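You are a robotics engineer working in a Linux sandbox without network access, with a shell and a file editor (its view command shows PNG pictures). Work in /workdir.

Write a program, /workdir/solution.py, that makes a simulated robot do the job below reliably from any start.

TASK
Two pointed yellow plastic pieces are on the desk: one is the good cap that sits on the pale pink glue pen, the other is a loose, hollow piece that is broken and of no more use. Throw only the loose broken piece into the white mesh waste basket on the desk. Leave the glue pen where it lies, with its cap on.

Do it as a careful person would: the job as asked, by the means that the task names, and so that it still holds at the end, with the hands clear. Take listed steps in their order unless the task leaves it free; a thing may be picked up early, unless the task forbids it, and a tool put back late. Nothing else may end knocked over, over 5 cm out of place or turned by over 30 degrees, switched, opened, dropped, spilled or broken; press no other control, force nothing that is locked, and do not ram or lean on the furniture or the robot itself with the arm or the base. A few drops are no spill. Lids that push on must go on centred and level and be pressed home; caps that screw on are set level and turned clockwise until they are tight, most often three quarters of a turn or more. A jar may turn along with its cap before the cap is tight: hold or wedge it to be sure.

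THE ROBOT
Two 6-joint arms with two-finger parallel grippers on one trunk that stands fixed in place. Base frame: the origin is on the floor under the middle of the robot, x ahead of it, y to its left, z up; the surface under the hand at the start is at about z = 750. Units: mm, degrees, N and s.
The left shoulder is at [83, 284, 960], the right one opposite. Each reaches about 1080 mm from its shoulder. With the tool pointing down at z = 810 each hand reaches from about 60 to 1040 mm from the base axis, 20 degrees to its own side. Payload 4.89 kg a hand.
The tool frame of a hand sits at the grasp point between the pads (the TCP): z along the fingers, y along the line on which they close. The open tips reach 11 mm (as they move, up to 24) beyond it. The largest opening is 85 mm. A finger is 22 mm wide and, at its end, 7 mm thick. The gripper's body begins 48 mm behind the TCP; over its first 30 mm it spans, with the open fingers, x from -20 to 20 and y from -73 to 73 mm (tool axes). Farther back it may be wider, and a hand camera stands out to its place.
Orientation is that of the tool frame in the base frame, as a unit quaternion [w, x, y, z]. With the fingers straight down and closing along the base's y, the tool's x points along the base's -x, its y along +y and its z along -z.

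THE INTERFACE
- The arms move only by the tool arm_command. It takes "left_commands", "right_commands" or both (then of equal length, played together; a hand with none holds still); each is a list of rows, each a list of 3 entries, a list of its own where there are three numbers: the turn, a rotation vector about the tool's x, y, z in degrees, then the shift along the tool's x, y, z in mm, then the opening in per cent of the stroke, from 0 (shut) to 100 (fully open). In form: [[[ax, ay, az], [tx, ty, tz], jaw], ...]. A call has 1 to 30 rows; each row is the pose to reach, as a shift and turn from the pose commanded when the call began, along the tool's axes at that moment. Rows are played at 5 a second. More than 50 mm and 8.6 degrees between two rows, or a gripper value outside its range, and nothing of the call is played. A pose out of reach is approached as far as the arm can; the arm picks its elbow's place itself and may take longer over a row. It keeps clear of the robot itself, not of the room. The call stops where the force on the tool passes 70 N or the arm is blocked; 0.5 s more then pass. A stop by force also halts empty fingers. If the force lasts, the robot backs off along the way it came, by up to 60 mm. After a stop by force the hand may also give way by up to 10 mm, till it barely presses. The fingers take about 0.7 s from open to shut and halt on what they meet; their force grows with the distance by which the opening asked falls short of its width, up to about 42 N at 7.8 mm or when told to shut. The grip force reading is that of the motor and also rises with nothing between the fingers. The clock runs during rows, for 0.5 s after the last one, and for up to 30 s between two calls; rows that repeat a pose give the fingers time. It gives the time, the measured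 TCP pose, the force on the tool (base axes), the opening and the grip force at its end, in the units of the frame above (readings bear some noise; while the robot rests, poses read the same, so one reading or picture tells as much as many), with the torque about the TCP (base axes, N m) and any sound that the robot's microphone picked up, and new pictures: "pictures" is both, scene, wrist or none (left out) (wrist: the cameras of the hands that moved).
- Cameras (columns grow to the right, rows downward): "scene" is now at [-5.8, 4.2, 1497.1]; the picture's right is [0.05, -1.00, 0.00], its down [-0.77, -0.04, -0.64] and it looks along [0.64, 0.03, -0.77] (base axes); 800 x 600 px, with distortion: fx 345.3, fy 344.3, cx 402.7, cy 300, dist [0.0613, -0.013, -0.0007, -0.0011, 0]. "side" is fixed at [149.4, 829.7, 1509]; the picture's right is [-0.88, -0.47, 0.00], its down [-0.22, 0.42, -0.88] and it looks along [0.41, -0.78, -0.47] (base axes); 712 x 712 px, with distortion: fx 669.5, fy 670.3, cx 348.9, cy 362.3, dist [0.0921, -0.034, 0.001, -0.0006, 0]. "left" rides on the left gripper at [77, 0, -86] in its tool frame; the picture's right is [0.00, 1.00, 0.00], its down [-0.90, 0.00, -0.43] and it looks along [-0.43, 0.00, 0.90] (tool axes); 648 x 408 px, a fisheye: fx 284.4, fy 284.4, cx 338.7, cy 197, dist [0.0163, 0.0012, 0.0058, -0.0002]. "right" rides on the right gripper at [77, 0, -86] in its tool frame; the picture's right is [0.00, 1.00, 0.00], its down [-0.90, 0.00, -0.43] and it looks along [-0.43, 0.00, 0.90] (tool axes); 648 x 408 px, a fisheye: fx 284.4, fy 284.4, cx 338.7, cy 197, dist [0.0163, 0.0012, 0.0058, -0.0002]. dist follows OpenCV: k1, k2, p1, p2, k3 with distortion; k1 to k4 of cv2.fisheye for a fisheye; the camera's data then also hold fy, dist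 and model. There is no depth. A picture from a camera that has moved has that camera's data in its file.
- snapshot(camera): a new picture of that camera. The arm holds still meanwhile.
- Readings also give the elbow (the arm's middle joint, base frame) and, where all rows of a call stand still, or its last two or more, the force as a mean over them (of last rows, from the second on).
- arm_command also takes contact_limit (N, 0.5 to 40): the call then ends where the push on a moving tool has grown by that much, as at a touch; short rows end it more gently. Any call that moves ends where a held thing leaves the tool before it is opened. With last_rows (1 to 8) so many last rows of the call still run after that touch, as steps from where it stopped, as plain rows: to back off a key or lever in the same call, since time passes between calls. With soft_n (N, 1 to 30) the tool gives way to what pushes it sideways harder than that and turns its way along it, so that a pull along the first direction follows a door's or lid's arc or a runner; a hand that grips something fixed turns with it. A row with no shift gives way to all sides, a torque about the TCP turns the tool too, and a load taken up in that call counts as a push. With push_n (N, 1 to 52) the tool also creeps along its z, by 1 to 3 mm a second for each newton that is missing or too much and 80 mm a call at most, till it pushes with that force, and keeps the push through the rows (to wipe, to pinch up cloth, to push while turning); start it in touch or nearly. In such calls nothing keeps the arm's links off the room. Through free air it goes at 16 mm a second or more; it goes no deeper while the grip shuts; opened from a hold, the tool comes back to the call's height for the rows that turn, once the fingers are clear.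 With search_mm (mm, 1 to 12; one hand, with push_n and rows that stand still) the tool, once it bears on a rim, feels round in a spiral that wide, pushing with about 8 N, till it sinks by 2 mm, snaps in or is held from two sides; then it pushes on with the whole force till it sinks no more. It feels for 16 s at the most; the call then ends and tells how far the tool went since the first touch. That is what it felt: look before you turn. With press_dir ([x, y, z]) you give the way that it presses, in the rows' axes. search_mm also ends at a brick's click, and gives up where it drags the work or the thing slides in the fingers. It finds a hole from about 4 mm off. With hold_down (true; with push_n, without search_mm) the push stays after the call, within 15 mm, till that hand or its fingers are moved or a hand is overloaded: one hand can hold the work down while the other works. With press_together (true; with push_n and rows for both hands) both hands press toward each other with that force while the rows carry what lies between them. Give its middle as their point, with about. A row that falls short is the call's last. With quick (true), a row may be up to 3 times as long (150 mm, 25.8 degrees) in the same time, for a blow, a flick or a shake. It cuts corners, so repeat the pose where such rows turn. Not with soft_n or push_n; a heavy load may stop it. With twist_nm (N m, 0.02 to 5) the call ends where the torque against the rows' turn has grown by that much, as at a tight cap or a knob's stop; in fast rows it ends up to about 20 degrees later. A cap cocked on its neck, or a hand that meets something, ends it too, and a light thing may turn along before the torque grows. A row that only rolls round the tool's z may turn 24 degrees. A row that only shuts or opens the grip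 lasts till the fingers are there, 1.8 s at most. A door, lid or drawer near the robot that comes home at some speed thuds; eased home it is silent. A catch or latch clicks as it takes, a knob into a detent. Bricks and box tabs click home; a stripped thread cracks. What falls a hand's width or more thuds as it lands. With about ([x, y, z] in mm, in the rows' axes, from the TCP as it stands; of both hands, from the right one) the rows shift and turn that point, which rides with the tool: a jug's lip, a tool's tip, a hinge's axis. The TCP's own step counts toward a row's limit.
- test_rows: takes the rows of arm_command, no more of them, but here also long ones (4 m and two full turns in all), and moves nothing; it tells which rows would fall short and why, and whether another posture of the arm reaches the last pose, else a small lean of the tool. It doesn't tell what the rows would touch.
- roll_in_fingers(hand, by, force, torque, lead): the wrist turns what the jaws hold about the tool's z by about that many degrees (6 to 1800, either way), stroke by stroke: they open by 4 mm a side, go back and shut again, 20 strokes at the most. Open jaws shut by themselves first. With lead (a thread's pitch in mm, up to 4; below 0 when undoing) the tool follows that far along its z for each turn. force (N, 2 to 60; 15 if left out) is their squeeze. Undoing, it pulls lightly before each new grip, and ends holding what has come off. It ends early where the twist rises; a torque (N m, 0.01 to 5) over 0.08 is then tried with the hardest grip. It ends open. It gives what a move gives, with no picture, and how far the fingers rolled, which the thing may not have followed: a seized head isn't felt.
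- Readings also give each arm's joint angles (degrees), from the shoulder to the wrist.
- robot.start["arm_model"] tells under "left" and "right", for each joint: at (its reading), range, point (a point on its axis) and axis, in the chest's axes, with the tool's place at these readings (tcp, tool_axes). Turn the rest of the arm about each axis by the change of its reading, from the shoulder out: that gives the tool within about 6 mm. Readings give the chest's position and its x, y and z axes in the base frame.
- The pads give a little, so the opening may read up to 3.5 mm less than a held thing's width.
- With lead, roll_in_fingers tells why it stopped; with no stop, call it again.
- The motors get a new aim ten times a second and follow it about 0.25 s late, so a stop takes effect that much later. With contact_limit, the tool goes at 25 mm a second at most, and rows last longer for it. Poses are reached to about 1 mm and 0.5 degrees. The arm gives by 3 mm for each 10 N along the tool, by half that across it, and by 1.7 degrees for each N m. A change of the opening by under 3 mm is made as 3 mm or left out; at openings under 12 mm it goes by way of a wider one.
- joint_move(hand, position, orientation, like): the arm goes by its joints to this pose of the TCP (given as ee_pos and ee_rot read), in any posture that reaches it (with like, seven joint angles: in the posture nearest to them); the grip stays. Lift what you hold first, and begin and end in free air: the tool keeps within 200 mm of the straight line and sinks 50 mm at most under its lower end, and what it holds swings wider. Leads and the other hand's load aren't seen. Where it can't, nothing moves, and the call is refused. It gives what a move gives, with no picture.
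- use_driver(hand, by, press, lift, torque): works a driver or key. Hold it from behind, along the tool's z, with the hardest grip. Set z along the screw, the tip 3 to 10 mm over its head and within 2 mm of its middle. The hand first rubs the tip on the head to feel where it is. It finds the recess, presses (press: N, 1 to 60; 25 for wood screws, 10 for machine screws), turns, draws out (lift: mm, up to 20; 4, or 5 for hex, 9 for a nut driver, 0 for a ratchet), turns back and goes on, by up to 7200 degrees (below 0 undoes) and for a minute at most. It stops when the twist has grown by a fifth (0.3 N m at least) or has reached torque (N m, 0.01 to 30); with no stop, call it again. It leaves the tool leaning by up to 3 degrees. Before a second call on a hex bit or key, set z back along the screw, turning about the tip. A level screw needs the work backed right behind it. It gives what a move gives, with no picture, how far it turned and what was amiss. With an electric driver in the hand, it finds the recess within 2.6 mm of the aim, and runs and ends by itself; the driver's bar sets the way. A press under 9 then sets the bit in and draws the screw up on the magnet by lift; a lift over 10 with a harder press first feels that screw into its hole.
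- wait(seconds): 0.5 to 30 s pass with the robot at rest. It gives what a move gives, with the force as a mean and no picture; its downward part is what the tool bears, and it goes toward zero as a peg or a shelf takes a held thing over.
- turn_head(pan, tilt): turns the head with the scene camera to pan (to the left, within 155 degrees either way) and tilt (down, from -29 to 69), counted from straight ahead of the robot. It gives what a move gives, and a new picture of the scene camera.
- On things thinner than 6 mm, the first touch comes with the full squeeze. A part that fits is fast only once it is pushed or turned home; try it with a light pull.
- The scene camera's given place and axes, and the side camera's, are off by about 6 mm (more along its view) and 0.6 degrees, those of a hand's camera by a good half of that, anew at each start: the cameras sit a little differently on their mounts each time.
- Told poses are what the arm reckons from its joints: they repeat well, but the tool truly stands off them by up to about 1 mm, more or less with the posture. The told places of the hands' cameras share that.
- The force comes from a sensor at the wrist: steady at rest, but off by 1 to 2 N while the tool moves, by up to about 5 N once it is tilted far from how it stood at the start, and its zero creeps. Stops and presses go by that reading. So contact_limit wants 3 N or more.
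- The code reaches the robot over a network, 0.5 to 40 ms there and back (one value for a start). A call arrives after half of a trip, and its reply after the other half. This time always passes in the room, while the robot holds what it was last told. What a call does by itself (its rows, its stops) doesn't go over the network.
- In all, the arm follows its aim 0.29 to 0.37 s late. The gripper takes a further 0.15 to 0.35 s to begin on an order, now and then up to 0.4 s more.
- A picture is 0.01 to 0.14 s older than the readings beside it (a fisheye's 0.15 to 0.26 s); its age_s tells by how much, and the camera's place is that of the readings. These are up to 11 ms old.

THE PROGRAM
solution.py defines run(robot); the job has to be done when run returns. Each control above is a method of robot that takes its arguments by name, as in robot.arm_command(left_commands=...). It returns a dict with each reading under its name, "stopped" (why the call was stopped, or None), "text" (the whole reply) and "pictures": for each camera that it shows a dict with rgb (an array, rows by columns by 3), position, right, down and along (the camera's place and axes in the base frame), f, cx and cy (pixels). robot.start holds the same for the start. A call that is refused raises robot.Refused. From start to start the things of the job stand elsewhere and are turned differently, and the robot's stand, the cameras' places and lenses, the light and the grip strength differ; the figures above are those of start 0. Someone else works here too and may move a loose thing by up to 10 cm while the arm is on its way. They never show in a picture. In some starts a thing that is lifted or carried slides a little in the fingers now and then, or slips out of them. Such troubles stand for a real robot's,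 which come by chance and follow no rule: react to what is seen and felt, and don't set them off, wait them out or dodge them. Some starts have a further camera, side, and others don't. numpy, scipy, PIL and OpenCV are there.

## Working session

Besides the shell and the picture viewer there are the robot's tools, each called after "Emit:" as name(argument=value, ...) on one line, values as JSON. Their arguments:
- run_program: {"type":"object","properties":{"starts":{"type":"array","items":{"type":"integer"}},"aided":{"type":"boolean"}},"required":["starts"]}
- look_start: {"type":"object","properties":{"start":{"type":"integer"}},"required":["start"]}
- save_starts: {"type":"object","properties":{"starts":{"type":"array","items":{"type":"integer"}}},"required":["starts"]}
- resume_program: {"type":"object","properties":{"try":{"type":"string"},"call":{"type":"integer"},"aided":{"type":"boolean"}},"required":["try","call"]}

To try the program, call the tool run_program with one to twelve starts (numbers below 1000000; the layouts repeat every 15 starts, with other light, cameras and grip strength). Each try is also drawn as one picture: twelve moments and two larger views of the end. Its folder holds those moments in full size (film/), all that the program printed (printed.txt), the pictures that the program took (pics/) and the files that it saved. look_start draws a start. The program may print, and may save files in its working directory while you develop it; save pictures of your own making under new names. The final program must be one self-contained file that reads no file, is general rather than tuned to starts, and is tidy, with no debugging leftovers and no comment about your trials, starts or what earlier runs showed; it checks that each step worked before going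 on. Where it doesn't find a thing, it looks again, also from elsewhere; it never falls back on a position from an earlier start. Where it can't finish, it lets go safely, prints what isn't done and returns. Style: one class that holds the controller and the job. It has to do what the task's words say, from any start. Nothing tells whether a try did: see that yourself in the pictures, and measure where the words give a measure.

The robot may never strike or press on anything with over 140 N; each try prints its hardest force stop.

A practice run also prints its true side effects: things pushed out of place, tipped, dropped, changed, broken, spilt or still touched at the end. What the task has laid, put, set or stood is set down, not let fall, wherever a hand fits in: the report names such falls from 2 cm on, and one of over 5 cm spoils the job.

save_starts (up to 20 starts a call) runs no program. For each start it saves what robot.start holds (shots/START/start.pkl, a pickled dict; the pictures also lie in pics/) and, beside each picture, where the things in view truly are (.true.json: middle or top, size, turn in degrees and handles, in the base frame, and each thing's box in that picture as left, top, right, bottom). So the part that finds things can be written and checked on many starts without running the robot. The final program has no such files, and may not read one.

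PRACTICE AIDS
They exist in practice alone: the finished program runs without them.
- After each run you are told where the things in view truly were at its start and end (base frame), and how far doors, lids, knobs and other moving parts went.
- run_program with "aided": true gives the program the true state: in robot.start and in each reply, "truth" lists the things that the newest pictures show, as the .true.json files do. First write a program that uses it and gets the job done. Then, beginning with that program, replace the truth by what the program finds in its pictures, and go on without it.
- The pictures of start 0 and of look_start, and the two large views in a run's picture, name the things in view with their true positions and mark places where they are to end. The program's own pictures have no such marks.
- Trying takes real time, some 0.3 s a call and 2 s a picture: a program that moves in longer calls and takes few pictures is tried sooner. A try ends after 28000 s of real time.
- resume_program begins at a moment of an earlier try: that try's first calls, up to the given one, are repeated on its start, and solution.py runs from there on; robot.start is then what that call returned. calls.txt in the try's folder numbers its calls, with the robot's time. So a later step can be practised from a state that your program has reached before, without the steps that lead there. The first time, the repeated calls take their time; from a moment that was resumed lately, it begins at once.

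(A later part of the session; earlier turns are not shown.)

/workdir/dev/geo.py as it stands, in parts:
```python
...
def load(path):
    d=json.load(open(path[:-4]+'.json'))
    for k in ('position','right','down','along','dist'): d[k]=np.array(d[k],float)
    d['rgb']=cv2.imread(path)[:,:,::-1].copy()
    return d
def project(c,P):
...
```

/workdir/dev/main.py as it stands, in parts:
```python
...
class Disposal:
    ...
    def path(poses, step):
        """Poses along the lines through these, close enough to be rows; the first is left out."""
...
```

```bash
cd /workdir && cat dev/harness.py && ls runs runs/008* && cat runs/008_start30/log.txt && cat runs/008_start14/log.txt
```

```text
# ======================= DEV HARNESS =======================
import time as _time, pickle as _pickle
class _Spy:
    def __init__(s, robot):
        s._r=robot; s.start=robot.start; s.Refused=robot.Refused; s.T={}; s.f=open('log.txt','w'); s.n=0; s._note(robot.start)
    def _note(s,rep):
        for t in rep.get('truth') or []: s.T[t['name']]=t
    def log(s,*a): print(*a,file=s.f,flush=True)
    def truth(s):
        t=s.T.get('empty tool sheath'); return (t['centre'],t['yaw'],t['tilt']) if t else ''
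    def __getattr__(s,name):
        def call(**kw):
            rep=getattr(s._r,name)(**kw); s._note(rep); s.n+=1
            if name=='arm_command':
                h='left' if 'left_commands' in kw else 'right'
                s.log('    #%d'%s.n,rep['time'],h,rep[h+'_ee_pos'],rep[h+'_opening'],rep[h+'_grasp_force'],'T' if 'contact_limit' in kw else '',(rep['stopped'] or '')[:62],[l for l in rep['text'].split('\n') if l.startswith('heard')] or '')
            return rep
        return call
def _f(x):
    if isinstance(x,Piece): return 'Piece(%s ang %.0f L %.1f pink %.2f)'%(x.middle.round(1),Disposal.angle(x.axis),x.length,x.barrel)
    if isinstance(x,Grasp): return 'Grasp(%s yaw %.0f lean %d open %.1f w %.1f)'%(x.tips.round(1),*x[1:])
    if isinstance(x,tuple): return _f(x[0])
    return str(np.round(x,2)) if isinstance(x,(np.ndarray,float)) else str(x)
class Dev(Disposal):
    k=0
    def plan_grasp(s,piece,obs):
        Dev.k+=1
        pic=s._pics[0]; cell=.4
        pts=s.grid(piece.middle,100,cell,PIECE_Z)
        im=np.clip(s.sample(pic,pic['rgb'],pts)*1.4,0,255).astype(np.uint8)[:,:,::-1].copy(); ov=im.copy()
        px=lambda p:tuple(np.round((np.asarray(p)[:2]-pts[0,0,:2])/cell).astype(int).tolist())
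        for o in obs: cv2.circle(ov,px(o),1,(255,255,255) if o[3]<.5 else cv2.applyColorMap(np.uint8([[min(255,(o[2]-750)*6)]]),cv2.COLORMAP_TURBO)[0,0].tolist(),-1)
        try:
            g=super().plan_grasp(piece,obs)
            a,b=s.direction(g.yaw),s.direction(g.yaw+90)
            for sg in (1,-1):
                for half,t in((11,7),(7.5,14)):
                    P=[px(g.tips[:2]+x*a+sg*(g.opening/2+y)*b) for x,y in((-half,0),(half,0),(half,t),(-half,t))]
                    for i in (im,ov): cv2.polylines(i,[np.array(P)],True,(0,255,0),1)
            s.robot.log('  crowding %.1f'%s.crowding(g,max(piece.middle[2]-5,DESK_Z),obs),'mount',s.mount_error[s.hand].round(1))
            return g
        finally:
            cv2.imwrite('plan%d.png'%Dev.k,np.hstack([im,ov]))
            _pickle.dump((s._pics,tuple(piece),s.basket,s.hand),open('plan%d.pkl'%Dev.k,'wb'))
    def obstacles(s,pictures,piece):
        s._pics=pictures; return super().obstacles(pictures,piece)
def _wrap(name):
    inner=getattr(Dev,name)
    def f(s,*a,**k):
        r=inner(s,*a,**k); s.robot.log('  ',name,'->',_f(r),s.robot.truth() if name in('study','loose_piece','lies_in_basket') else ''); return r
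    setattr(Dev,name,f)
for _n in 'first_guess search pick_up close_on lies_in_basket pen_is_capped study plan_grasp find_basket loose_piece yellow_share'.split():
    if hasattr(Dev,_n): _wrap(_n)
def run(robot):
    spy=_Spy(robot)
    Dev(spy).run()
runs:
002_start0
003_start0
003_start1
003_start10
003_start11
003_start2
003_start3
003_start4
003_start5
003_start6
003_start7
003_start8
003_start9
004_start1
005_start0
006_start10
006_start12
006_start13
006_start14
006_start21
006_start22
006_start24
006_start25
007_start10
007_start13
007_start5
008_start14
008_start30

runs/008_start14:
calls.txt
film
film.png
log.txt
pics
plan1.pkl
plan1.png
plan2.pkl
plan2.png
printed.txt
solution.py

runs/008_start30:
calls.txt
film
film.png
log.txt
pics
plan1.pkl
plan1.png
plan2.pkl
plan2.png
printed.txt
solution.py
   find_basket -> [476.  46.] 
   first_guess -> [875.82 301.2 ] 
    #1 3.6 right [379.1, -480.0, 1251.1] 85.1 0.0   
    #2 6.4 left [699.9, 301.1, 1111.2] 85.1 0.1   
   loose_piece -> Piece([819.9 333.4 754. ] ang -54 L 56.7 pink 0.09) ([816.0, 338.0, 754.0], -55.0, 0)
   search -> Piece([819.9 333.4 754. ] ang -54 L 56.7 pink 0.09) 
    #4 8.3 left [844.1, 351.2, 959.4] 85.1 0.1   
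    #6 9.7 left [842.6, 275.8, 960.1] 85.1 0.1   
    #8 11.1 left [772.8, 374.2, 960.1] 85.1 0.1   
   loose_piece -> Piece([816.4 335.1 754. ] ang -55 L 58.2 pink 0.06) ([816.0, 338.0, 754.0], -55.0, 0)
   loose_piece -> Piece([816.1 335.4 754. ] ang -55 L 57.3 pink 0.06) ([816.0, 338.0, 754.0], -55.0, 0)
   loose_piece -> Piece([816.1 334.7 754. ] ang -54 L 59.1 pink 0.06) ([816.0, 338.0, 754.0], -55.0, 0)
   loose_piece -> Piece([816.4 335.1 754. ] ang -55 L 58.2 pink 0.06) ([816.0, 338.0, 754.0], -55.0, 0)
   study -> Piece([816.4 335.1 754. ] ang -55 L 58.2 pink 0.06) ([816.0, 338.0, 754.0], -55.0, 0)
  crowding 16.1 mount [ 8.8 -0.9 -9.1]
   plan_grasp -> Grasp([819.6 335.8 750. ] yaw 35 lean 0 open 65.7 w 58.2) 
    #10 24.2 left [819.1, 335.2, 960.3] 85.1 0.1   
    #11 30.2 left [819.2, 335.1, 832.1] 66.3 0.1 T  
    #12 31.5 left [820.0, 335.9, 822.1] 66.3 0.0 T  
   loose_piece -> Piece([816.2 335.9 754. ] ang -54 L 58.8 pink 0.03) ([816.0, 338.0, 754.0], -55.0, 0)
    #14 34.9 left [819.6, 336.8, 767.4] 66.3 0.6 T stopped in row 14 (left hand): the force on the tool changed b 
   yellow_share -> 0.96 
    #16 35.9 left [819.6, 336.4, 769.5] 66.3 0.1   
    #17 37.3 left [819.6, 336.6, 769.7] 58.7 24.1   
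    #18 38.6 left [819.3, 336.5, 825.1] 52.5 0.1  stopped in row 4 (left hand): the held thing left the tool; th 
    #19 40.2 left [819.3, 336.5, 825.0] 59.1 0.0   
   close_on -> False 
   pick_up -> False 
    #20 41.8 left [819.0, 336.2, 960.4] 59.1 0.0   
    #21 43.6 left [700.6, 332.7, 1111.5] 85.1 0.1   
   loose_piece -> Piece([801.6 336.5 754. ] ang -55 L 55.9 pink 0.09) ([803.0, 342.0, 754.0], -55.0, 0)
   search -> Piece([801.6 336.5 754. ] ang -55 L 55.9 pink 0.09) 
    #23 45.6 left [826.6, 353.8, 958.9] 85.1 0.1   
    #25 47.0 left [824.1, 279.1, 960.5] 85.1 0.0   
    #27 48.4 left [754.0, 377.0, 960.4] 85.1 0.0   
   loose_piece -> Piece([802.8 338.4 754. ] ang -55 L 57.6 pink 0.06) ([803.0, 342.0, 754.0], -55.0, 0)
   loose_piece -> Piece([803.1 338.5 754. ] ang -55 L 56.9 pink 0.03) ([803.0, 342.0, 754.0], -55.0, 0)
   loose_piece -> Piece([803.5 337.8 754. ] ang -55 L 58.1 pink 0.03) ([803.0, 342.0, 754.0], -55.0, 0)
   loose_piece -> Piece([802.8 338.4 754. ] ang -55 L 57.6 pink 0.06) ([803.0, 342.0, 754.0], -55.0, 0)
   study -> Piece([802.8 338.4 754. ] ang -55 L 57.6 pink 0.06) ([803.0, 342.0, 754.0], -55.0, 0)
  crowding 0.7 mount [ 9.  -0.8 -9.5]
   plan_grasp -> Grasp([811.4 323.9 750. ] yaw -55 lean 0 open 27.8 w 20.3) 
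    #29 67.8 left [811.4, 323.4, 959.3] 85.1 0.0   
    #30 73.8 left [811.4, 323.9, 834.0] 28.4 0.0 T  
    #31 74.8 left [811.4, 323.9, 828.9] 28.4 0.0 T  
   loose_piece -> Piece([802.9 340.8 754. ] ang -56 L 59.6 pink 0.06) ([803.0, 342.0, 754.0], -55.0, 0)
    #33 78.2 left [811.4, 326.7, 773.9] 28.4 0.6 T stopped in row 14 (left hand): the force on the tool changed b 
   yellow_share -> 0.91 
    #35 79.3 left [811.4, 326.5, 775.1] 28.4 0.0   
    #36 80.7 left [811.6, 326.5, 775.3] 20.8 20.3   
    #37 82.1 left [811.5, 326.4, 829.3] 20.8 20.3   
   yellow_share -> 0.8 
   close_on -> True 
   pick_up -> True 
    #39 83.6 left [812.0, 325.5, 960.7] 20.8 20.2   
    #40 87.0 left [475.0, 47.2, 1111.2] 19.5 17.6   
   find_basket -> [476.  46.] 
    #44 93.7 left [477.2, 46.4, 990.6] 19.5 17.1 T  
   find_basket -> [478.  46.] 
    #48 96.3 left [477.2, 46.4, 990.7] 26.7 0.1   ['heard: thud']
    #49 97.8 left [476.4, 46.2, 1111.0] 26.7 0.0   
    #50 99.6 left [555.3, 46.6, 1111.0] 85.1 0.0   
   find_basket -> [476.  44.] 
   lies_in_basket -> True ([525.0, 103.0, 757.0], -79.0, 178)
   search -> None 
    #53 102.4 left [700.2, 303.6, 1110.8] 85.1 0.1   
   pen_is_capped -> True 
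   find_basket -> [422. -36.] 
   first_guess -> [838.21 354.63] 
    #1 3.8 right [379.7, -480.0, 1251.4] 85.1 0.0   
    #2 6.8 left [700.3, 354.6, 1110.5] 85.1 0.0   
   loose_piece -> Piece([772.5 384.2 754. ] ang -55 L 58.6 pink 0.09) ([766.0, 388.0, 754.0], -55.0, 0)
   search -> Piece([772.5 384.2 754. ] ang -55 L 58.6 pink 0.09) 
    #4 8.7 left [797.1, 401.4, 960.1] 85.1 0.1   
    #6 10.1 left [794.9, 326.7, 960.1] 85.1 0.0   
    #8 11.6 left [725.0, 424.7, 961.0] 85.1 0.1   
   loose_piece -> Piece([767.2 387.2 754. ] ang -54 L 57.6 pink 0.06) ([766.0, 388.0, 754.0], -55.0, 0)
   loose_piece -> Piece([766.9 387.1 754. ] ang -54 L 57.9 pink 0.03) ([766.0, 388.0, 754.0], -55.0, 0)
   loose_piece -> Piece([766.8 387.3 754. ] ang -54 L 59.4 pink 0.06) ([766.0, 388.0, 754.0], -55.0, 0)
   loose_piece -> Piece([767.2 387.2 754. ] ang -54 L 57.6 pink 0.06) ([766.0, 388.0, 754.0], -55.0, 0)
   study -> Piece([767.2 387.2 754. ] ang -54 L 57.6 pink 0.06) ([766.0, 388.0, 754.0], -55.0, 0)
  crowding 3.2 mount [ 4.6  2.8 -0.7]
   plan_grasp -> Grasp([770.4 388.  750. ] yaw 36 lean 0 open 65.1 w 57.6) 
    #10 24.2 left [770.5, 387.6, 959.8] 85.1 0.0   
    #11 30.2 left [770.1, 388.2, 832.7] 65.2 0.0 T  
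    #12 31.4 left [770.2, 388.3, 822.6] 65.2 0.0 T  
   loose_piece -> Piece([766.1 386.5 754. ] ang -54 L 58.7 pink 0.03) ([766.0, 388.0, 754.0], -55.0, 0)
    #14 34.8 left [770.3, 386.6, 767.2] 65.2 0.5 T stopped in row 14 (left hand): the force on the tool changed b 
   yellow_share -> 0.91 
    #16 35.9 left [770.2, 386.7, 769.2] 65.2 0.0   
    #17 37.9 left [770.2, 386.6, 769.3] 59.1 24.0   
    #18 39.3 left [770.2, 386.5, 823.8] 59.1 24.3   
   yellow_share -> 0.86 
   close_on -> True 
   pick_up -> True 
    #20 41.0 left [770.4, 386.5, 960.8] 59.1 24.7   
    #21 43.9 left [489.9, 46.5, 1110.4] 43.1 0.1  stopped in row 12 (left hand): the held thing left the tool; t ['heard: thud']
    #22 45.1 left [499.0, -35.6, 1110.9] 85.1 0.0   
   find_basket -> [422. -36.] 
    #25 46.8 left [468.6, -6.0, 1111.4] 85.1 0.1   
   find_basket -> [422. -36.] 
   lies_in_basket -> False ([527.0, -109.0, 757.0], -91.0, 90)
    #28 48.7 left [460.2, 46.2, 1110.7] 85.1 0.0   
   loose_piece -> None ([527.0, -109.0, 757.0], -91.0, 90)
    #30 50.3 left [565.4, 65.0, 1110.8] 85.1 0.0   
   loose_piece -> None ([527.0, -109.0, 757.0], -91.0, 90)
    #32 52.0 left [419.4, 149.0, 1111.3] 85.1 0.1   
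   loose_piece -> None ([527.0, -109.0, 757.0], -91.0, 90)
    #34 53.1 left [392.8, 163.5, 1110.7] 85.1 0.1   
   loose_piece -> None ([527.0, -109.0, 757.0], -91.0, 90)
    #36 55.6 left [378.8, 480.3, 1251.3] 85.1 0.1   
    #37 58.3 right [419.4, -149.8, 1111.2] 85.1 0.0   
   loose_piece -> None ([527.0, -109.0, 757.0], -91.0, 90)
    #39 60.0 right [565.6, -136.7, 1110.0] 85.1 0.1   
   loose_piece -> None ([527.0, -109.0, 757.0], -91.0, 90)
    #41 62.9 right [379.4, -479.1, 1252.5] 85.1 0.1   
    #42 66.1 left [670.4, 149.9, 1111.5] 85.1 0.0   
   loose_piece -> Piece([ 528.3 -115.3  754. ] ang -91 L 62.7 pink 0.00) ([527.0, -109.0, 757.0], -91.0, 90)
   search -> Piece([ 528.3 -115.3  754. ] ang -91 L 62.7 pink 0.00) 
    #44 69.2 left [378.7, 479.2, 1250.0] 85.1 0.0   
   find_basket -> [422. -34.] 
    #48 74.9 right [600.3, -170.2, 959.6] 85.1 0.0   
    #50 76.1 right [671.7, -150.1, 959.9] 85.1 0.0   
    #52 77.5 right [599.4, -245.0, 959.5] 85.1 0.1   
   loose_piece -> Piece([ 525.7 -109.2  754. ] ang -92 L 54.6 pink 0.00) ([527.0, -109.0, 757.0], -91.0, 90)
   loose_piece -> Piece([ 525.5 -109.1  754. ] ang -94 L 55.8 pink 0.00) ([527.0, -109.0, 757.0], -91.0, 90)
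   loose_piece -> Piece([ 525.6 -106.9  754. ] ang -92 L 51.5 pink 0.00) ([527.0, -109.0, 757.0], -91.0, 90)
   loose_piece -> Piece([ 527.8 -110.8  758.4] ang -92 L 53.6 pink 0.00) ([527.0, -109.0, 757.0], -91.0, 90)
   study -> Piece([ 527.8 -110.8  758.4] ang -92 L 53.6 pink 0.00) ([527.0, -109.0, 757.0], -91.0, 90)
    #54 82.7 right [599.3, -244.9, 1110.9] 85.1 0.1   
```

```bash
cd /workdir && sed -n 312,408p dev/main.py; tail -30 runs/008_start30/printed.txt; ls shots/0; cat shots/0/pics/*scene.true.json | head -150
```

```text
                return grasp
        raise CannotFinish("the hand has no room to grasp it")

    def crowding(self, grasp, floor, obstacles):
        """How much of the obstacles (rows of x, y, top, weight) the hand would touch or nearly touch."""
        x, y = abs((obstacles[:, :2] - grasp.tips[:2]) @ np.array([self.direction(grasp.yaw), self.direction(grasp.yaw + 90)]).T).T
        gap = np.full(len(obstacles), np.inf)
        # Pads, their thicker backs, and the knuckles: height of the lower end, half breadth, thickness.
        for height, half, thick in ((2, 11, 7), (4, 7.5, 14), (36, 20, 38)):
            outside = np.maximum(x - half, y - grasp.opening / 2 - thick)
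            gap = np.minimum(gap, np.where(obstacles[:, 2] > floor + height, outside, np.inf))
        return np.sum(obstacles[:, 3] * np.clip(1 - gap / 4, 0, 1.5) ** 2)

    def likeness(self, grasp, failed):
        """The cost of trying a grasp that is like one that has failed."""
        parallel = abs(self.direction(grasp.yaw) @ self.direction(failed.yaw)) > 0.9
        return parallel * 80 * np.exp(-self.distance(grasp.tips, failed.tips) / 8)

    def grasp_pose(self, grasp):
        return self.backed(Pose(grasp.tips, grasp.yaw, grasp.lean), self.finger_reach(grasp.opening))

    def is_free(self, pose):
        """Can the wrist turn so, and do hand, camera and wrist then keep clear of the basket?"""
        side = SIDE[self.hand]
        if not -165 < side * pose.yaw < 120:
            return False
        balls = [(0, y, z, 18) for y in (-40, 40) for z in (10, -20)]
        balls += [(0, y, -50, 25) for y in (-50, 50)]
        balls += [(0, 0, z, 48) for z in range(-90, -251, -40)] + [(CAMERA_OUT, 0, -86, 35)]
        balls = np.array(balls, float)
        balls[:, :3] = pose.position + self.rotation(pose).apply(balls[:, :3])

        # The wrist runs from the tool back toward the arm's foot, then outward to the forearm.
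        wrist = self.backed(pose, 242).position
        spoke = wrist[:2] - ARM_FOOT * (1, side)
        heading = self.angle(spoke) + side * np.degrees(np.arcsin(min(134 / np.linalg.norm(spoke), 1)))
        ahead, outward = self.direction(heading), self.direction(heading + side * 90)
        links = [(*(wrist[:2] - back * ahead + out * outward), wrist[2] + up, 58)
                 for back, out, up in ((50, 0, 0), (100, 0, 0), (100, 65, 0), (100, 130, 0), (190, 130, 35))]
        balls = np.vstack([balls, links])

        radius = np.interp(balls[:, 2], (DESK_Z, RIM_Z), (FOOT_RADIUS, RIM_EDGES[1]))
        beside = np.linalg.norm(balls[:, :2] - self.basket, axis=1) - radius
        clearance = np.hypot(np.maximum(beside, 0), np.maximum(balls[:, 2] - RIM_Z - 4, 0)) - balls[:, 3]
        return clearance.min() > 10

    def in_reach(self, point):
        return point[0] > 200 and self.distance((point[0], abs(point[1])), ARM_FOOT) < ARM_REACH

    # ---------------------------------------------------------------- seeing

    def picture(self, camera=None):
        camera = camera or self.hand
        picture = self.robot.snapshot(camera=camera)["pictures"][camera]
        return self.corrected(picture, camera, self.pose(camera)) if camera in SIDE else picture

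    def corrected(self, picture, hand, pose):
        return dict(picture, position=picture["position"] + self.rotation(pose).apply(self.mount_error[hand]))

    def calibrate(self, views):
        """Find how the hand's camera truly sits, by fitting the outline of the open fingers."""
        half, tip = STROKE / 2, self.finger_reach(STROKE)
        edges = [((x, half, tip), (0, -1, 0)) for x in np.linspace(-7, 7, 4)]
        edges += [((-11, half, tip - up), (0, -1, 0)) for up in np.linspace(5, 23, 4)]
        edges += [((10, half + out, tip - 1), (0.8, 0, 0.6)) for out in np.linspace(2, 5, 4)]
        edges += [((7.5, half + out, tip - 4), (0.8, 0, 0.6)) for out in (9, 11)]
        edges += [((7.5, half + 14, tip - up), (0, 1, 0)) for up in np.linspace(10, 22, 4)]
        points, normals = np.concatenate([edges, np.multiply(edges, (1, -1, 1))]).transpose(1, 0, 2)

        def contrast(errors):
            total = 0
            for picture, pose in views:
                light = np.log(cv2.GaussianBlur(picture["rgb"].max(2).astype(np.float32), (0, 0), 0.7) + 10)
                turn = self.rotation(pose).as_matrix().T
                outer, inner = (self.sample(picture, light, pose.position + (points + step * normals - errors[:, None]) @ turn)
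                                for step in (0.6, -0.6))
                total = total + np.clip(outer - inner, -0.5, 0.5).mean(1)
            return total / len(views)

        steps = np.array(list(product(range(-10, 11), repeat=3)), float)
        errors = steps[contrast(steps).argmax()] + steps / 10
        scores = contrast(errors)
        if scores.max() > 0.2:
            self.mount_error[self.hand] = errors[scores.argmax()]

    def find_basket(self, pictures=None):
        """Find the middle of the basket, turning the head if it does not show at once."""
        pictures = pictures or {camera: self.picture(camera) for camera in ("scene", *SIDE)}
        pictures = [picture for camera, picture in pictures.items() if camera != "side"]
        place = self.rim_middle(pictures)
        for pan in (0, 30, -30):
            if place is None:
                self.reading = self.robot.turn_head(pan=pan, tilt=50)
                place = self.rim_middle([self.picture(camera) for camera in ("scene", *SIDE)])
        if place is None:
            raise CannotFinish("the basket was not found")
        self.basket = place
Done: the loose piece lies in the basket.
pics
start.pkl
{"time_s": 0.0, "things": [{"name": "empty tool sheath", "centre": [816.0, 338.0, 754.0], "size": [59.0, 21.0, 9.0], "yaw": -55.0, "tilt": 0, "foot_top_z": [750.0, 759.0], "box": [303, 244, 322, 254]}, {"name": "waste paper basket", "centre": [474.0, 44.0, 895.0], "size": [260.0, 260.0, 290.0], "yaw": 88.0, "tilt": 0, "foot_top_z": [750.0, 1040.0], "box": [328, 221, 463, 381]}, {"name": "glue pen", "centre": [848.0, 350.0, 757.0], "size": [15.0, 23.0, 120.0], "yaw": -147.0, "tilt": 90, "foot_top_z": [750.0, 765.0], "box": [292, 237, 318, 250]}]}
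```

View /workdir/runs/008_start14/film.png

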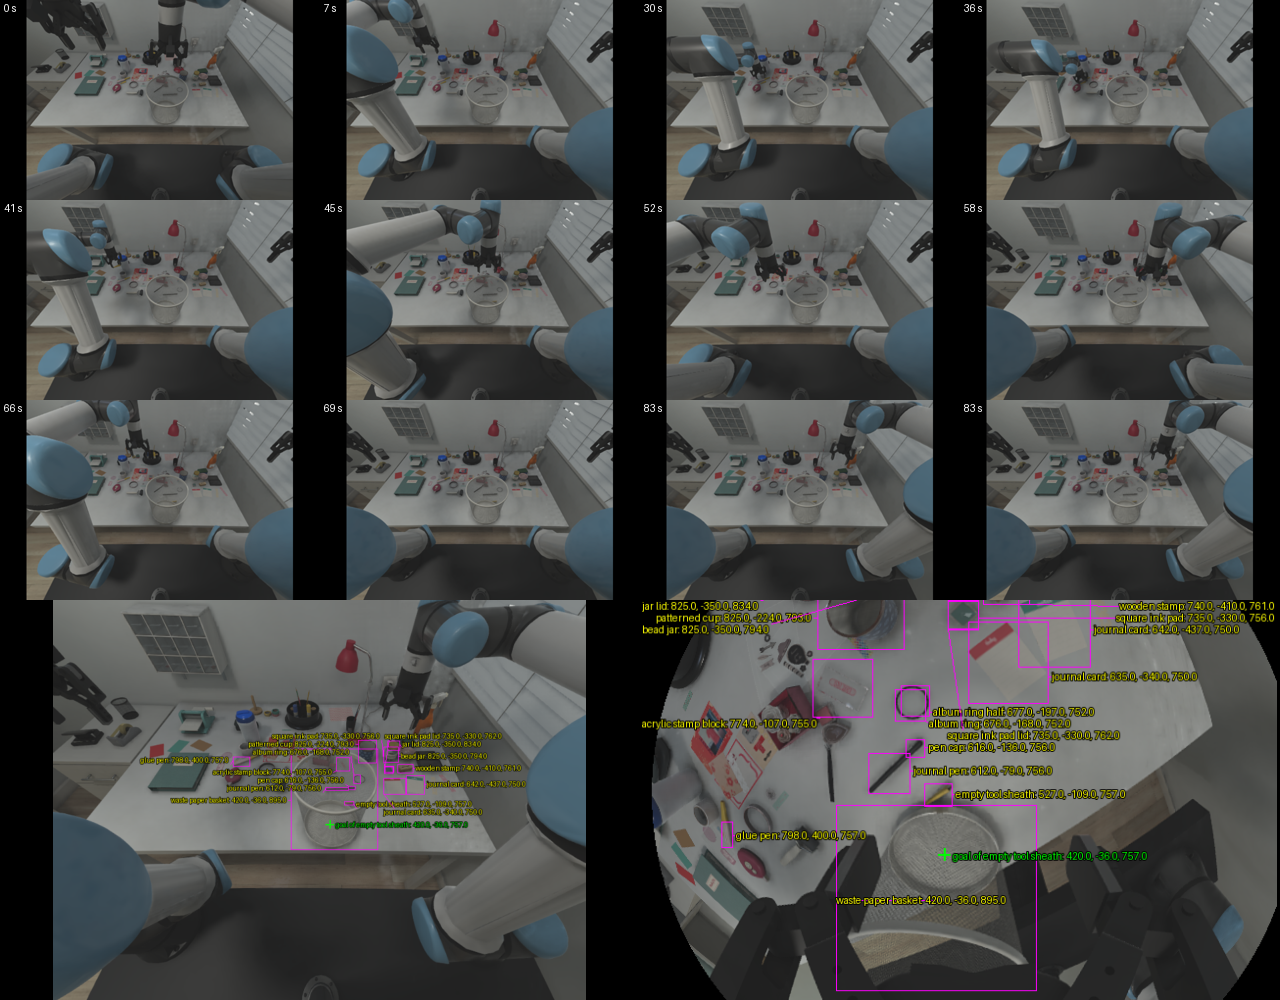

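View /workdir/runs/008_start14/plan2.png

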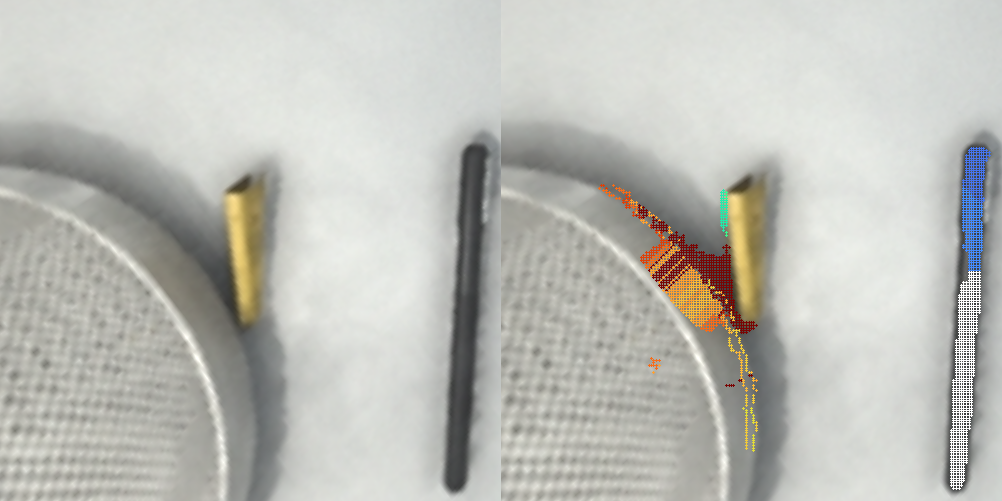

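```bash
cd /workdir && python3 -c "
import pickle,json
s=pickle.load(open('shots/0/start.pkl','rb'))
print([k for k in s])
for h in ('left','right'):
    m=s['arm_model'][h]
    print(type(m), m.keys() if isinstance(m,dict) else '')
    print(json.dumps(m,default=lambda a:a.tolist()))
for i in range(20):
    s=pickle.load(open(f'shots/{i}/start.pkl','rb'))
    print(i,s['left_joint angles'],s['right_joint angles'],s['chest position'],s['left_ee_pos'])
"; cat dev/geo.py | head -40; cat runs/008_start14/calls.txt | head -5
```

```text
['stopped', 'text', 'time', 'left_ee_pos', 'left_ee_rot', 'left_ft_force', 'left_moment', 'left_opening', 'left_grasp_force', 'left_joint angles', 'left_elbow', 'right_ee_pos', 'right_ee_rot', 'right_ft_force', 'right_moment', 'right_opening', 'right_grasp_force', 'right_joint angles', 'right_elbow', 'chest position', 'chest axes', 'head pan, tilt', 'pictures', 'arm_model']
<class 'dict'> dict_keys(['at', 'range', 'point', 'axis', 'slides', 'tcp', 'tool_axes'])
{"at": [-9.72, -13.52, 0.0, 80.35, 66.86, 90.01, -9.74], "range": [[-170.0, 170.0], [-95.0, 112.0], [0.0, 0.0], [2.0, 164.0], [-66.0, 273.0], [-170.0, 170.0], [-175.0, 175.0]], "point": [[60.0, 420.0, 0.0], [83.3, 284.0, 0.0], [83.3, 284.0, 0.0], [-36.8, 396.3, 413.2], [318.4, 457.2, 567.5], [339.9, 332.0, 567.5], [438.5, 348.9, 467.5]], "axis": [[0.0, 0.0, -1.0], [-0.1689, 0.9856, 0.0], [0.0, 0.0, 0.0], [-0.1689, 0.9856, 0.0], [0.1689, -0.9856, 0.0], [0.9856, 0.1689, 0.0005], [-0.0005, -0.0003, 1.0]], "slides": [false, false, false, false, false, false, false], "tcp": [438.6, 349.0, 325.5], "tool_axes": [[-1.0, 0.0003, -0.0005], [0.0003, 1.0, 0.0003], [0.0005, 0.0003, -1.0]]}
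<class 'dict'> dict_keys(['at', 'range', 'point', 'axis', 'slides', 'tcp', 'tool_axes'])
{"at": [31.44, -3.02, 0.0, 79.97, 77.0, 89.96, 31.46], "range": [[-170.0, 170.0], [-95.0, 112.0], [0.0, 0.0], [2.0, 164.0], [-66.0, 273.0], [-170.0, 170.0], [-175.0, 175.0]], "point": [[60.0, -420.0, 0.0], [-12.0, -302.3, 0.0], [-12.0, -302.3, 0.0], [37.2, -425.7, 424.4], [363.0, -226.5, 513.0], [296.8, -118.2, 513.0], [382.1, -65.9, 413.1]], "axis": [[0.0, 0.0, 1.0], [-0.5217, 0.8531, 0.0], [0.0, 0.0, 0.0], [-0.5217, 0.8531, 0.0], [0.5217, -0.8531, 0.0], [-0.8531, -0.5217, -0.001], [0.0005, 0.0011, -1.0]], "slides": [false, false, false, false, false, false, false], "tcp": [382.2, -65.7, 271.0], "tool_axes": [[-1.0, 0.0003, -0.0005], [0.0003, 1.0, 0.0011], [0.0005, 0.0011, -1.0]]}
0 [-9.7, -13.5, 0.0, 80.3, 66.9, 90.0, -9.7] [31.4, -3.0, 0.0, 80.0, 77.0, 90.0, 31.5] [-0.1, 0.0, 959.9] [438.6, 348.9, 1285.5]
1 [13.8, -18.3, 0.0, 77.3, 59.0, 90.0, 13.8] [29.4, -3.1, 0.0, 71.5, 68.5, 89.8, 29.5] [-0.0, -0.0, 959.9] [321.8, 217.9, 1323.8]
2 [-8.5, -13.2, 0.0, 81.5, 68.4, 90.1, -8.6] [27.7, -6.1, 0.0, 77.0, 71.1, 90.0, 27.8] [0.2, -0.1, 960.0] [443.6, 342.2, 1276.4]
3 [4.5, -14.1, 0.0, 78.4, 64.2, 90.0, 4.6] [33.7, 2.4, 0.0, 65.3, 67.6, 90.0, 33.7] [-0.0, 0.0, 960.0] [397.6, 258.7, 1300.4]
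4 [-1.0, -17.2, 0.0, 76.4, 59.2, 90.0, -1.1] [32.5, -1.6, 0.0, 78.6, 77.0, 90.0, 32.6] [0.1, -0.0, 960.1] [373.7, 291.6, 1324.8]
5 [15.1, -16.3, 0.0, 74.1, 57.8, 90.0, 15.1] [31.1, -3.4, 0.0, 80.3, 76.9, 90.0, 31.1] [-0.1, 0.0, 959.8] [326.6, 209.3, 1334.5]
6 [-0.7, -15.0, 0.0, 70.9, 55.9, 89.9, -0.8] [29.8, -5.0, 0.0, 81.8, 76.7, 90.1, 29.8] [-0.1, -0.0, 959.9] [376.4, 289.2, 1348.5]
7 [-12.3, -15.6, 0.0, 82.6, 67.0, 90.0, -12.4] [36.4, 3.3, 0.0, 73.5, 76.9, 90.0, 36.5] [0.1, -0.2, 959.8] [426.8, 362.8, 1280.7]
8 [-3.0, -10.5, 0.0, 86.5, 75.9, 90.0, -2.9] [27.9, -4.9, 0.0, 72.9, 67.9, 90.0, 27.9] [0.2, 0.0, 959.9] [469.1, 306.7, 1230.8]
9 [13.7, -17.7, 0.0, 75.2, 57.4, 90.1, 13.6] [30.7, -3.9, 0.0, 80.8, 76.9, 90.0, 30.6] [-0.0, -0.2, 960.0] [320.9, 219.1, 1333.7]
10 [9.2, -12.3, 0.0, 84.6, 72.2, 89.9, 9.1] [26.4, -7.5, 0.0, 77.7, 70.1, 90.0, 26.4] [0.1, -0.1, 960.0] [416.2, 226.5, 1252.9]
11 [14.5, -18.5, 0.0, 79.2, 60.7, 90.0, 14.5] [32.4, -1.8, 0.0, 78.8, 77.1, 90.0, 32.6] [0.0, -0.2, 960.1] [324.2, 213.3, 1312.8]
12 [-3.2, -17.0, 0.0, 72.2, 55.1, 90.1, -3.4] [34.3, 3.7, 0.0, 62.5, 66.2, 90.0, 34.3] [0.0, 0.1, 960.1] [364.4, 303.1, 1348.3]
13 [17.1, -15.3, 0.0, 75.9, 60.6, 89.9, 17.1] [29.0, -4.6, 0.0, 76.1, 71.5, 90.1, 29.0] [-0.0, 0.0, 960.1] [335.3, 194.8, 1320.7]
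14 [12.6, -18.3, 0.0, 74.6, 56.3, 89.9, 12.6] [34.9, 1.3, 0.0, 75.7, 77.1, 90.0, 34.9] [-0.0, 0.0, 960.0] [316.1, 225.1, 1338.9]
15 [2.0, -15.6, 0.0, 77.5, 62.0, 90.1, 1.9] [31.2, -3.2, 0.0, 80.2, 77.0, 90.0, 31.3] [0.1, 0.1, 960.0] [387.4, 275.0, 1312.1]
16 [7.4, -12.9, 0.0, 81.1, 68.3, 90.0, 7.3] [33.5, 0.3, 0.0, 73.7, 74.0, 90.0, 33.5] [0.2, 0.1, 960.0] [409.5, 239.7, 1277.9]
17 [4.3, -15.9, 0.0, 83.9, 68.0, 90.0, 4.1] [34.9, 1.3, 0.0, 75.7, 77.1, 90.0, 34.9] [0.1, 0.1, 960.0] [395.8, 260.7, 1273.8]
18 [0.7, -13.5, 0.0, 68.8, 55.4, 90.1, 0.5] [27.2, -6.4, 0.0, 76.0, 69.7, 90.0, 27.2] [0.1, 0.0, 959.8] [381.6, 282.5, 1354.5]
19 [-20.6, -18.8, 0.0, 79.1, 60.3, 90.0, -20.6] [36.8, 5.8, 0.0, 63.5, 69.4, 90.0, 36.7] [-0.0, -0.2, 960.0] [391.1, 401.5, 1314.3]
import numpy as np, cv2, json
def load(path):
    d=json.load(open(path[:-4]+'.json'))
    for k in ('position','right','down','along','dist'): d[k]=np.array(d[k],float)
    d['rgb']=cv2.imread(path)[:,:,::-1].copy()
    return d
def project(c,P):
    d=P-c['position']; x,y,z=d@c['right'],d@c['down'],d@c['along']; k=c['dist']
    if c['model']=='fisheye':
        r=np.hypot(x,y)+1e-9; t=np.arctan2(r,z); t2=t*t
        s=t*(1+t2*(k[0]+t2*(k[1]+t2*(k[2]+t2*k[3]))))/r
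        u,v=x*s,y*s
    else:
        x=x/z;y=y/z;r2=x*x+y*y;g=1+r2*(k[0]+r2*(k[1]+r2*k[4]))
        u=x*g+2*k[2]*x*y+k[3]*(r2+2*x*x); v=y*g+k[2]*(r2+2*y*y)+2*k[3]*x*y
    return np.stack([c['cx']+c['f']*u,c['cy']+c['fy']*v],-1)
def ortho(c,ctr,half,res,z,yaw=0):
    a=np.arange(-half,half+1e-6,res); A,B=np.meshgrid(a,a)
    cs,sn=np.cos(np.radians(yaw)),np.sin(np.radians(yaw))
    P=np.stack([ctr[0]+A*cs+B*sn,ctr[1]+A*sn-B*cs,np.full_like(A,z)],-1)
    uv=project(c,P).astype(np.float32)
    return cv2.remap(c['rgb'],uv[...,0],uv[...,1],cv2.INTER_CUBIC)
1 3.8 s arm_command
2 6.8 s arm_command
3 6.8 s snapshot
4 8.7 s arm_command
5 8.7 s snapshot
```

View /workdir/start0/pics/000_side.png

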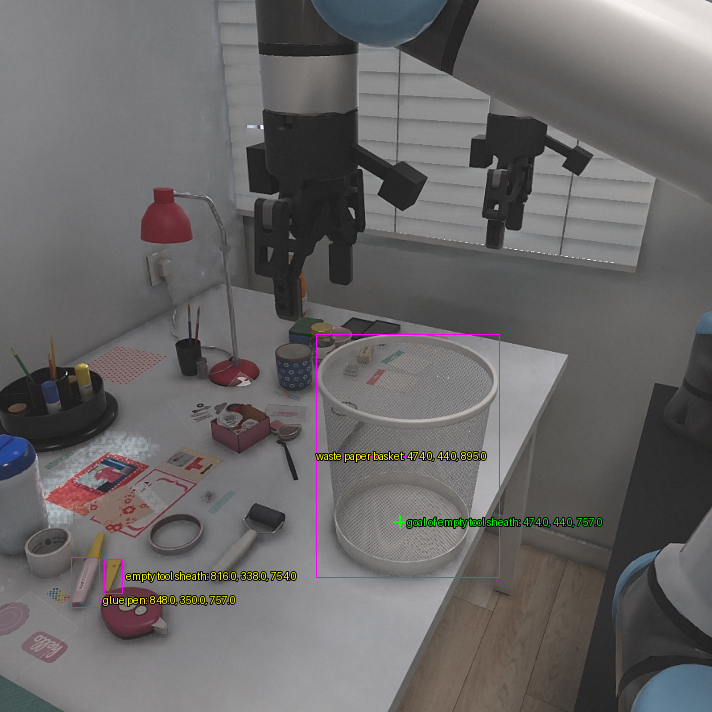

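```bash
cd /workdir && cat > /tmp/ov.py <<'E'
import sys; sys.path.insert(0,'dev')
import pickle,numpy as np,cv2,os
from geo import *
from scipy.spatial.transform import Rotation as R
out=[]
for i in range(20):
    s=pickle.load(open(f'shots/{i}/start.pkl','rb'))
    if 'side' not in s['pictures']: continue
    c=s['pictures']['side']
    for k in ('position','right','down','along','dist'): c[k]=np.array(c[k],float)
    h='left'
    p=np.array(s[h+'_ee_pos']); r=R.from_quat(np.roll(s[h+'_ee_rot'],-1))
    # render the tool's xz plane (y=0)
    X,Z=np.meshgrid(np.arange(-130,130,.6),np.arange(-260,30,.6))
    P=p+r.apply(np.c_[X.ravel(),0*X.ravel(),Z.ravel()])
    uv=project(c,P).reshape(*X.shape,2).astype(np.float32)
    im=cv2.remap(np.clip(c['rgb']*1.8,0,255).astype(np.uint8),uv[...,0],uv[...,1],cv2.INTER_CUBIC)[:,:,::-1].copy()
    for x in range(-120,121,20):
        for z in range(-240,21,20): cv2.circle(im,(int((x+130)/.6),int((z+260)/.6)),2 if x and z else 3,(0,255,0) if x and z else (0,0,255),-1)
    print(i,r.inv().apply(c['position']-p).round())
    out.append(im)
cv2.imwrite('pics/hand_shape.png',np.hstack(out[:3]))
E
python3 /tmp/ov.py
```

```text
0 [ 289.  481. -224.]
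1 [-564.  500. -332.]
2 [-693.  151. -359.]
3 [-423. -654. -492.]
4 [-510. -826. -246.]
5 [-463.  562. -314.]
6 [-812. -708. -212.]
7 [-450.  431. -303.]
8 [-253. -910. -510.]
9 [-677. -714. -189.]
10 [ 216. -886. -338.]
11 [-889.  141. -301.]
12 [-705. -820. -256.]
13 [-674. -595. -367.]
14 [-618.  478. -350.]
15 [-407. -851. -231.]
16 [-429. -746. -425.]
17 [-526.  231. -533.]
18 [-636.  781. -328.]
19 [-399.  474. -271.]
```

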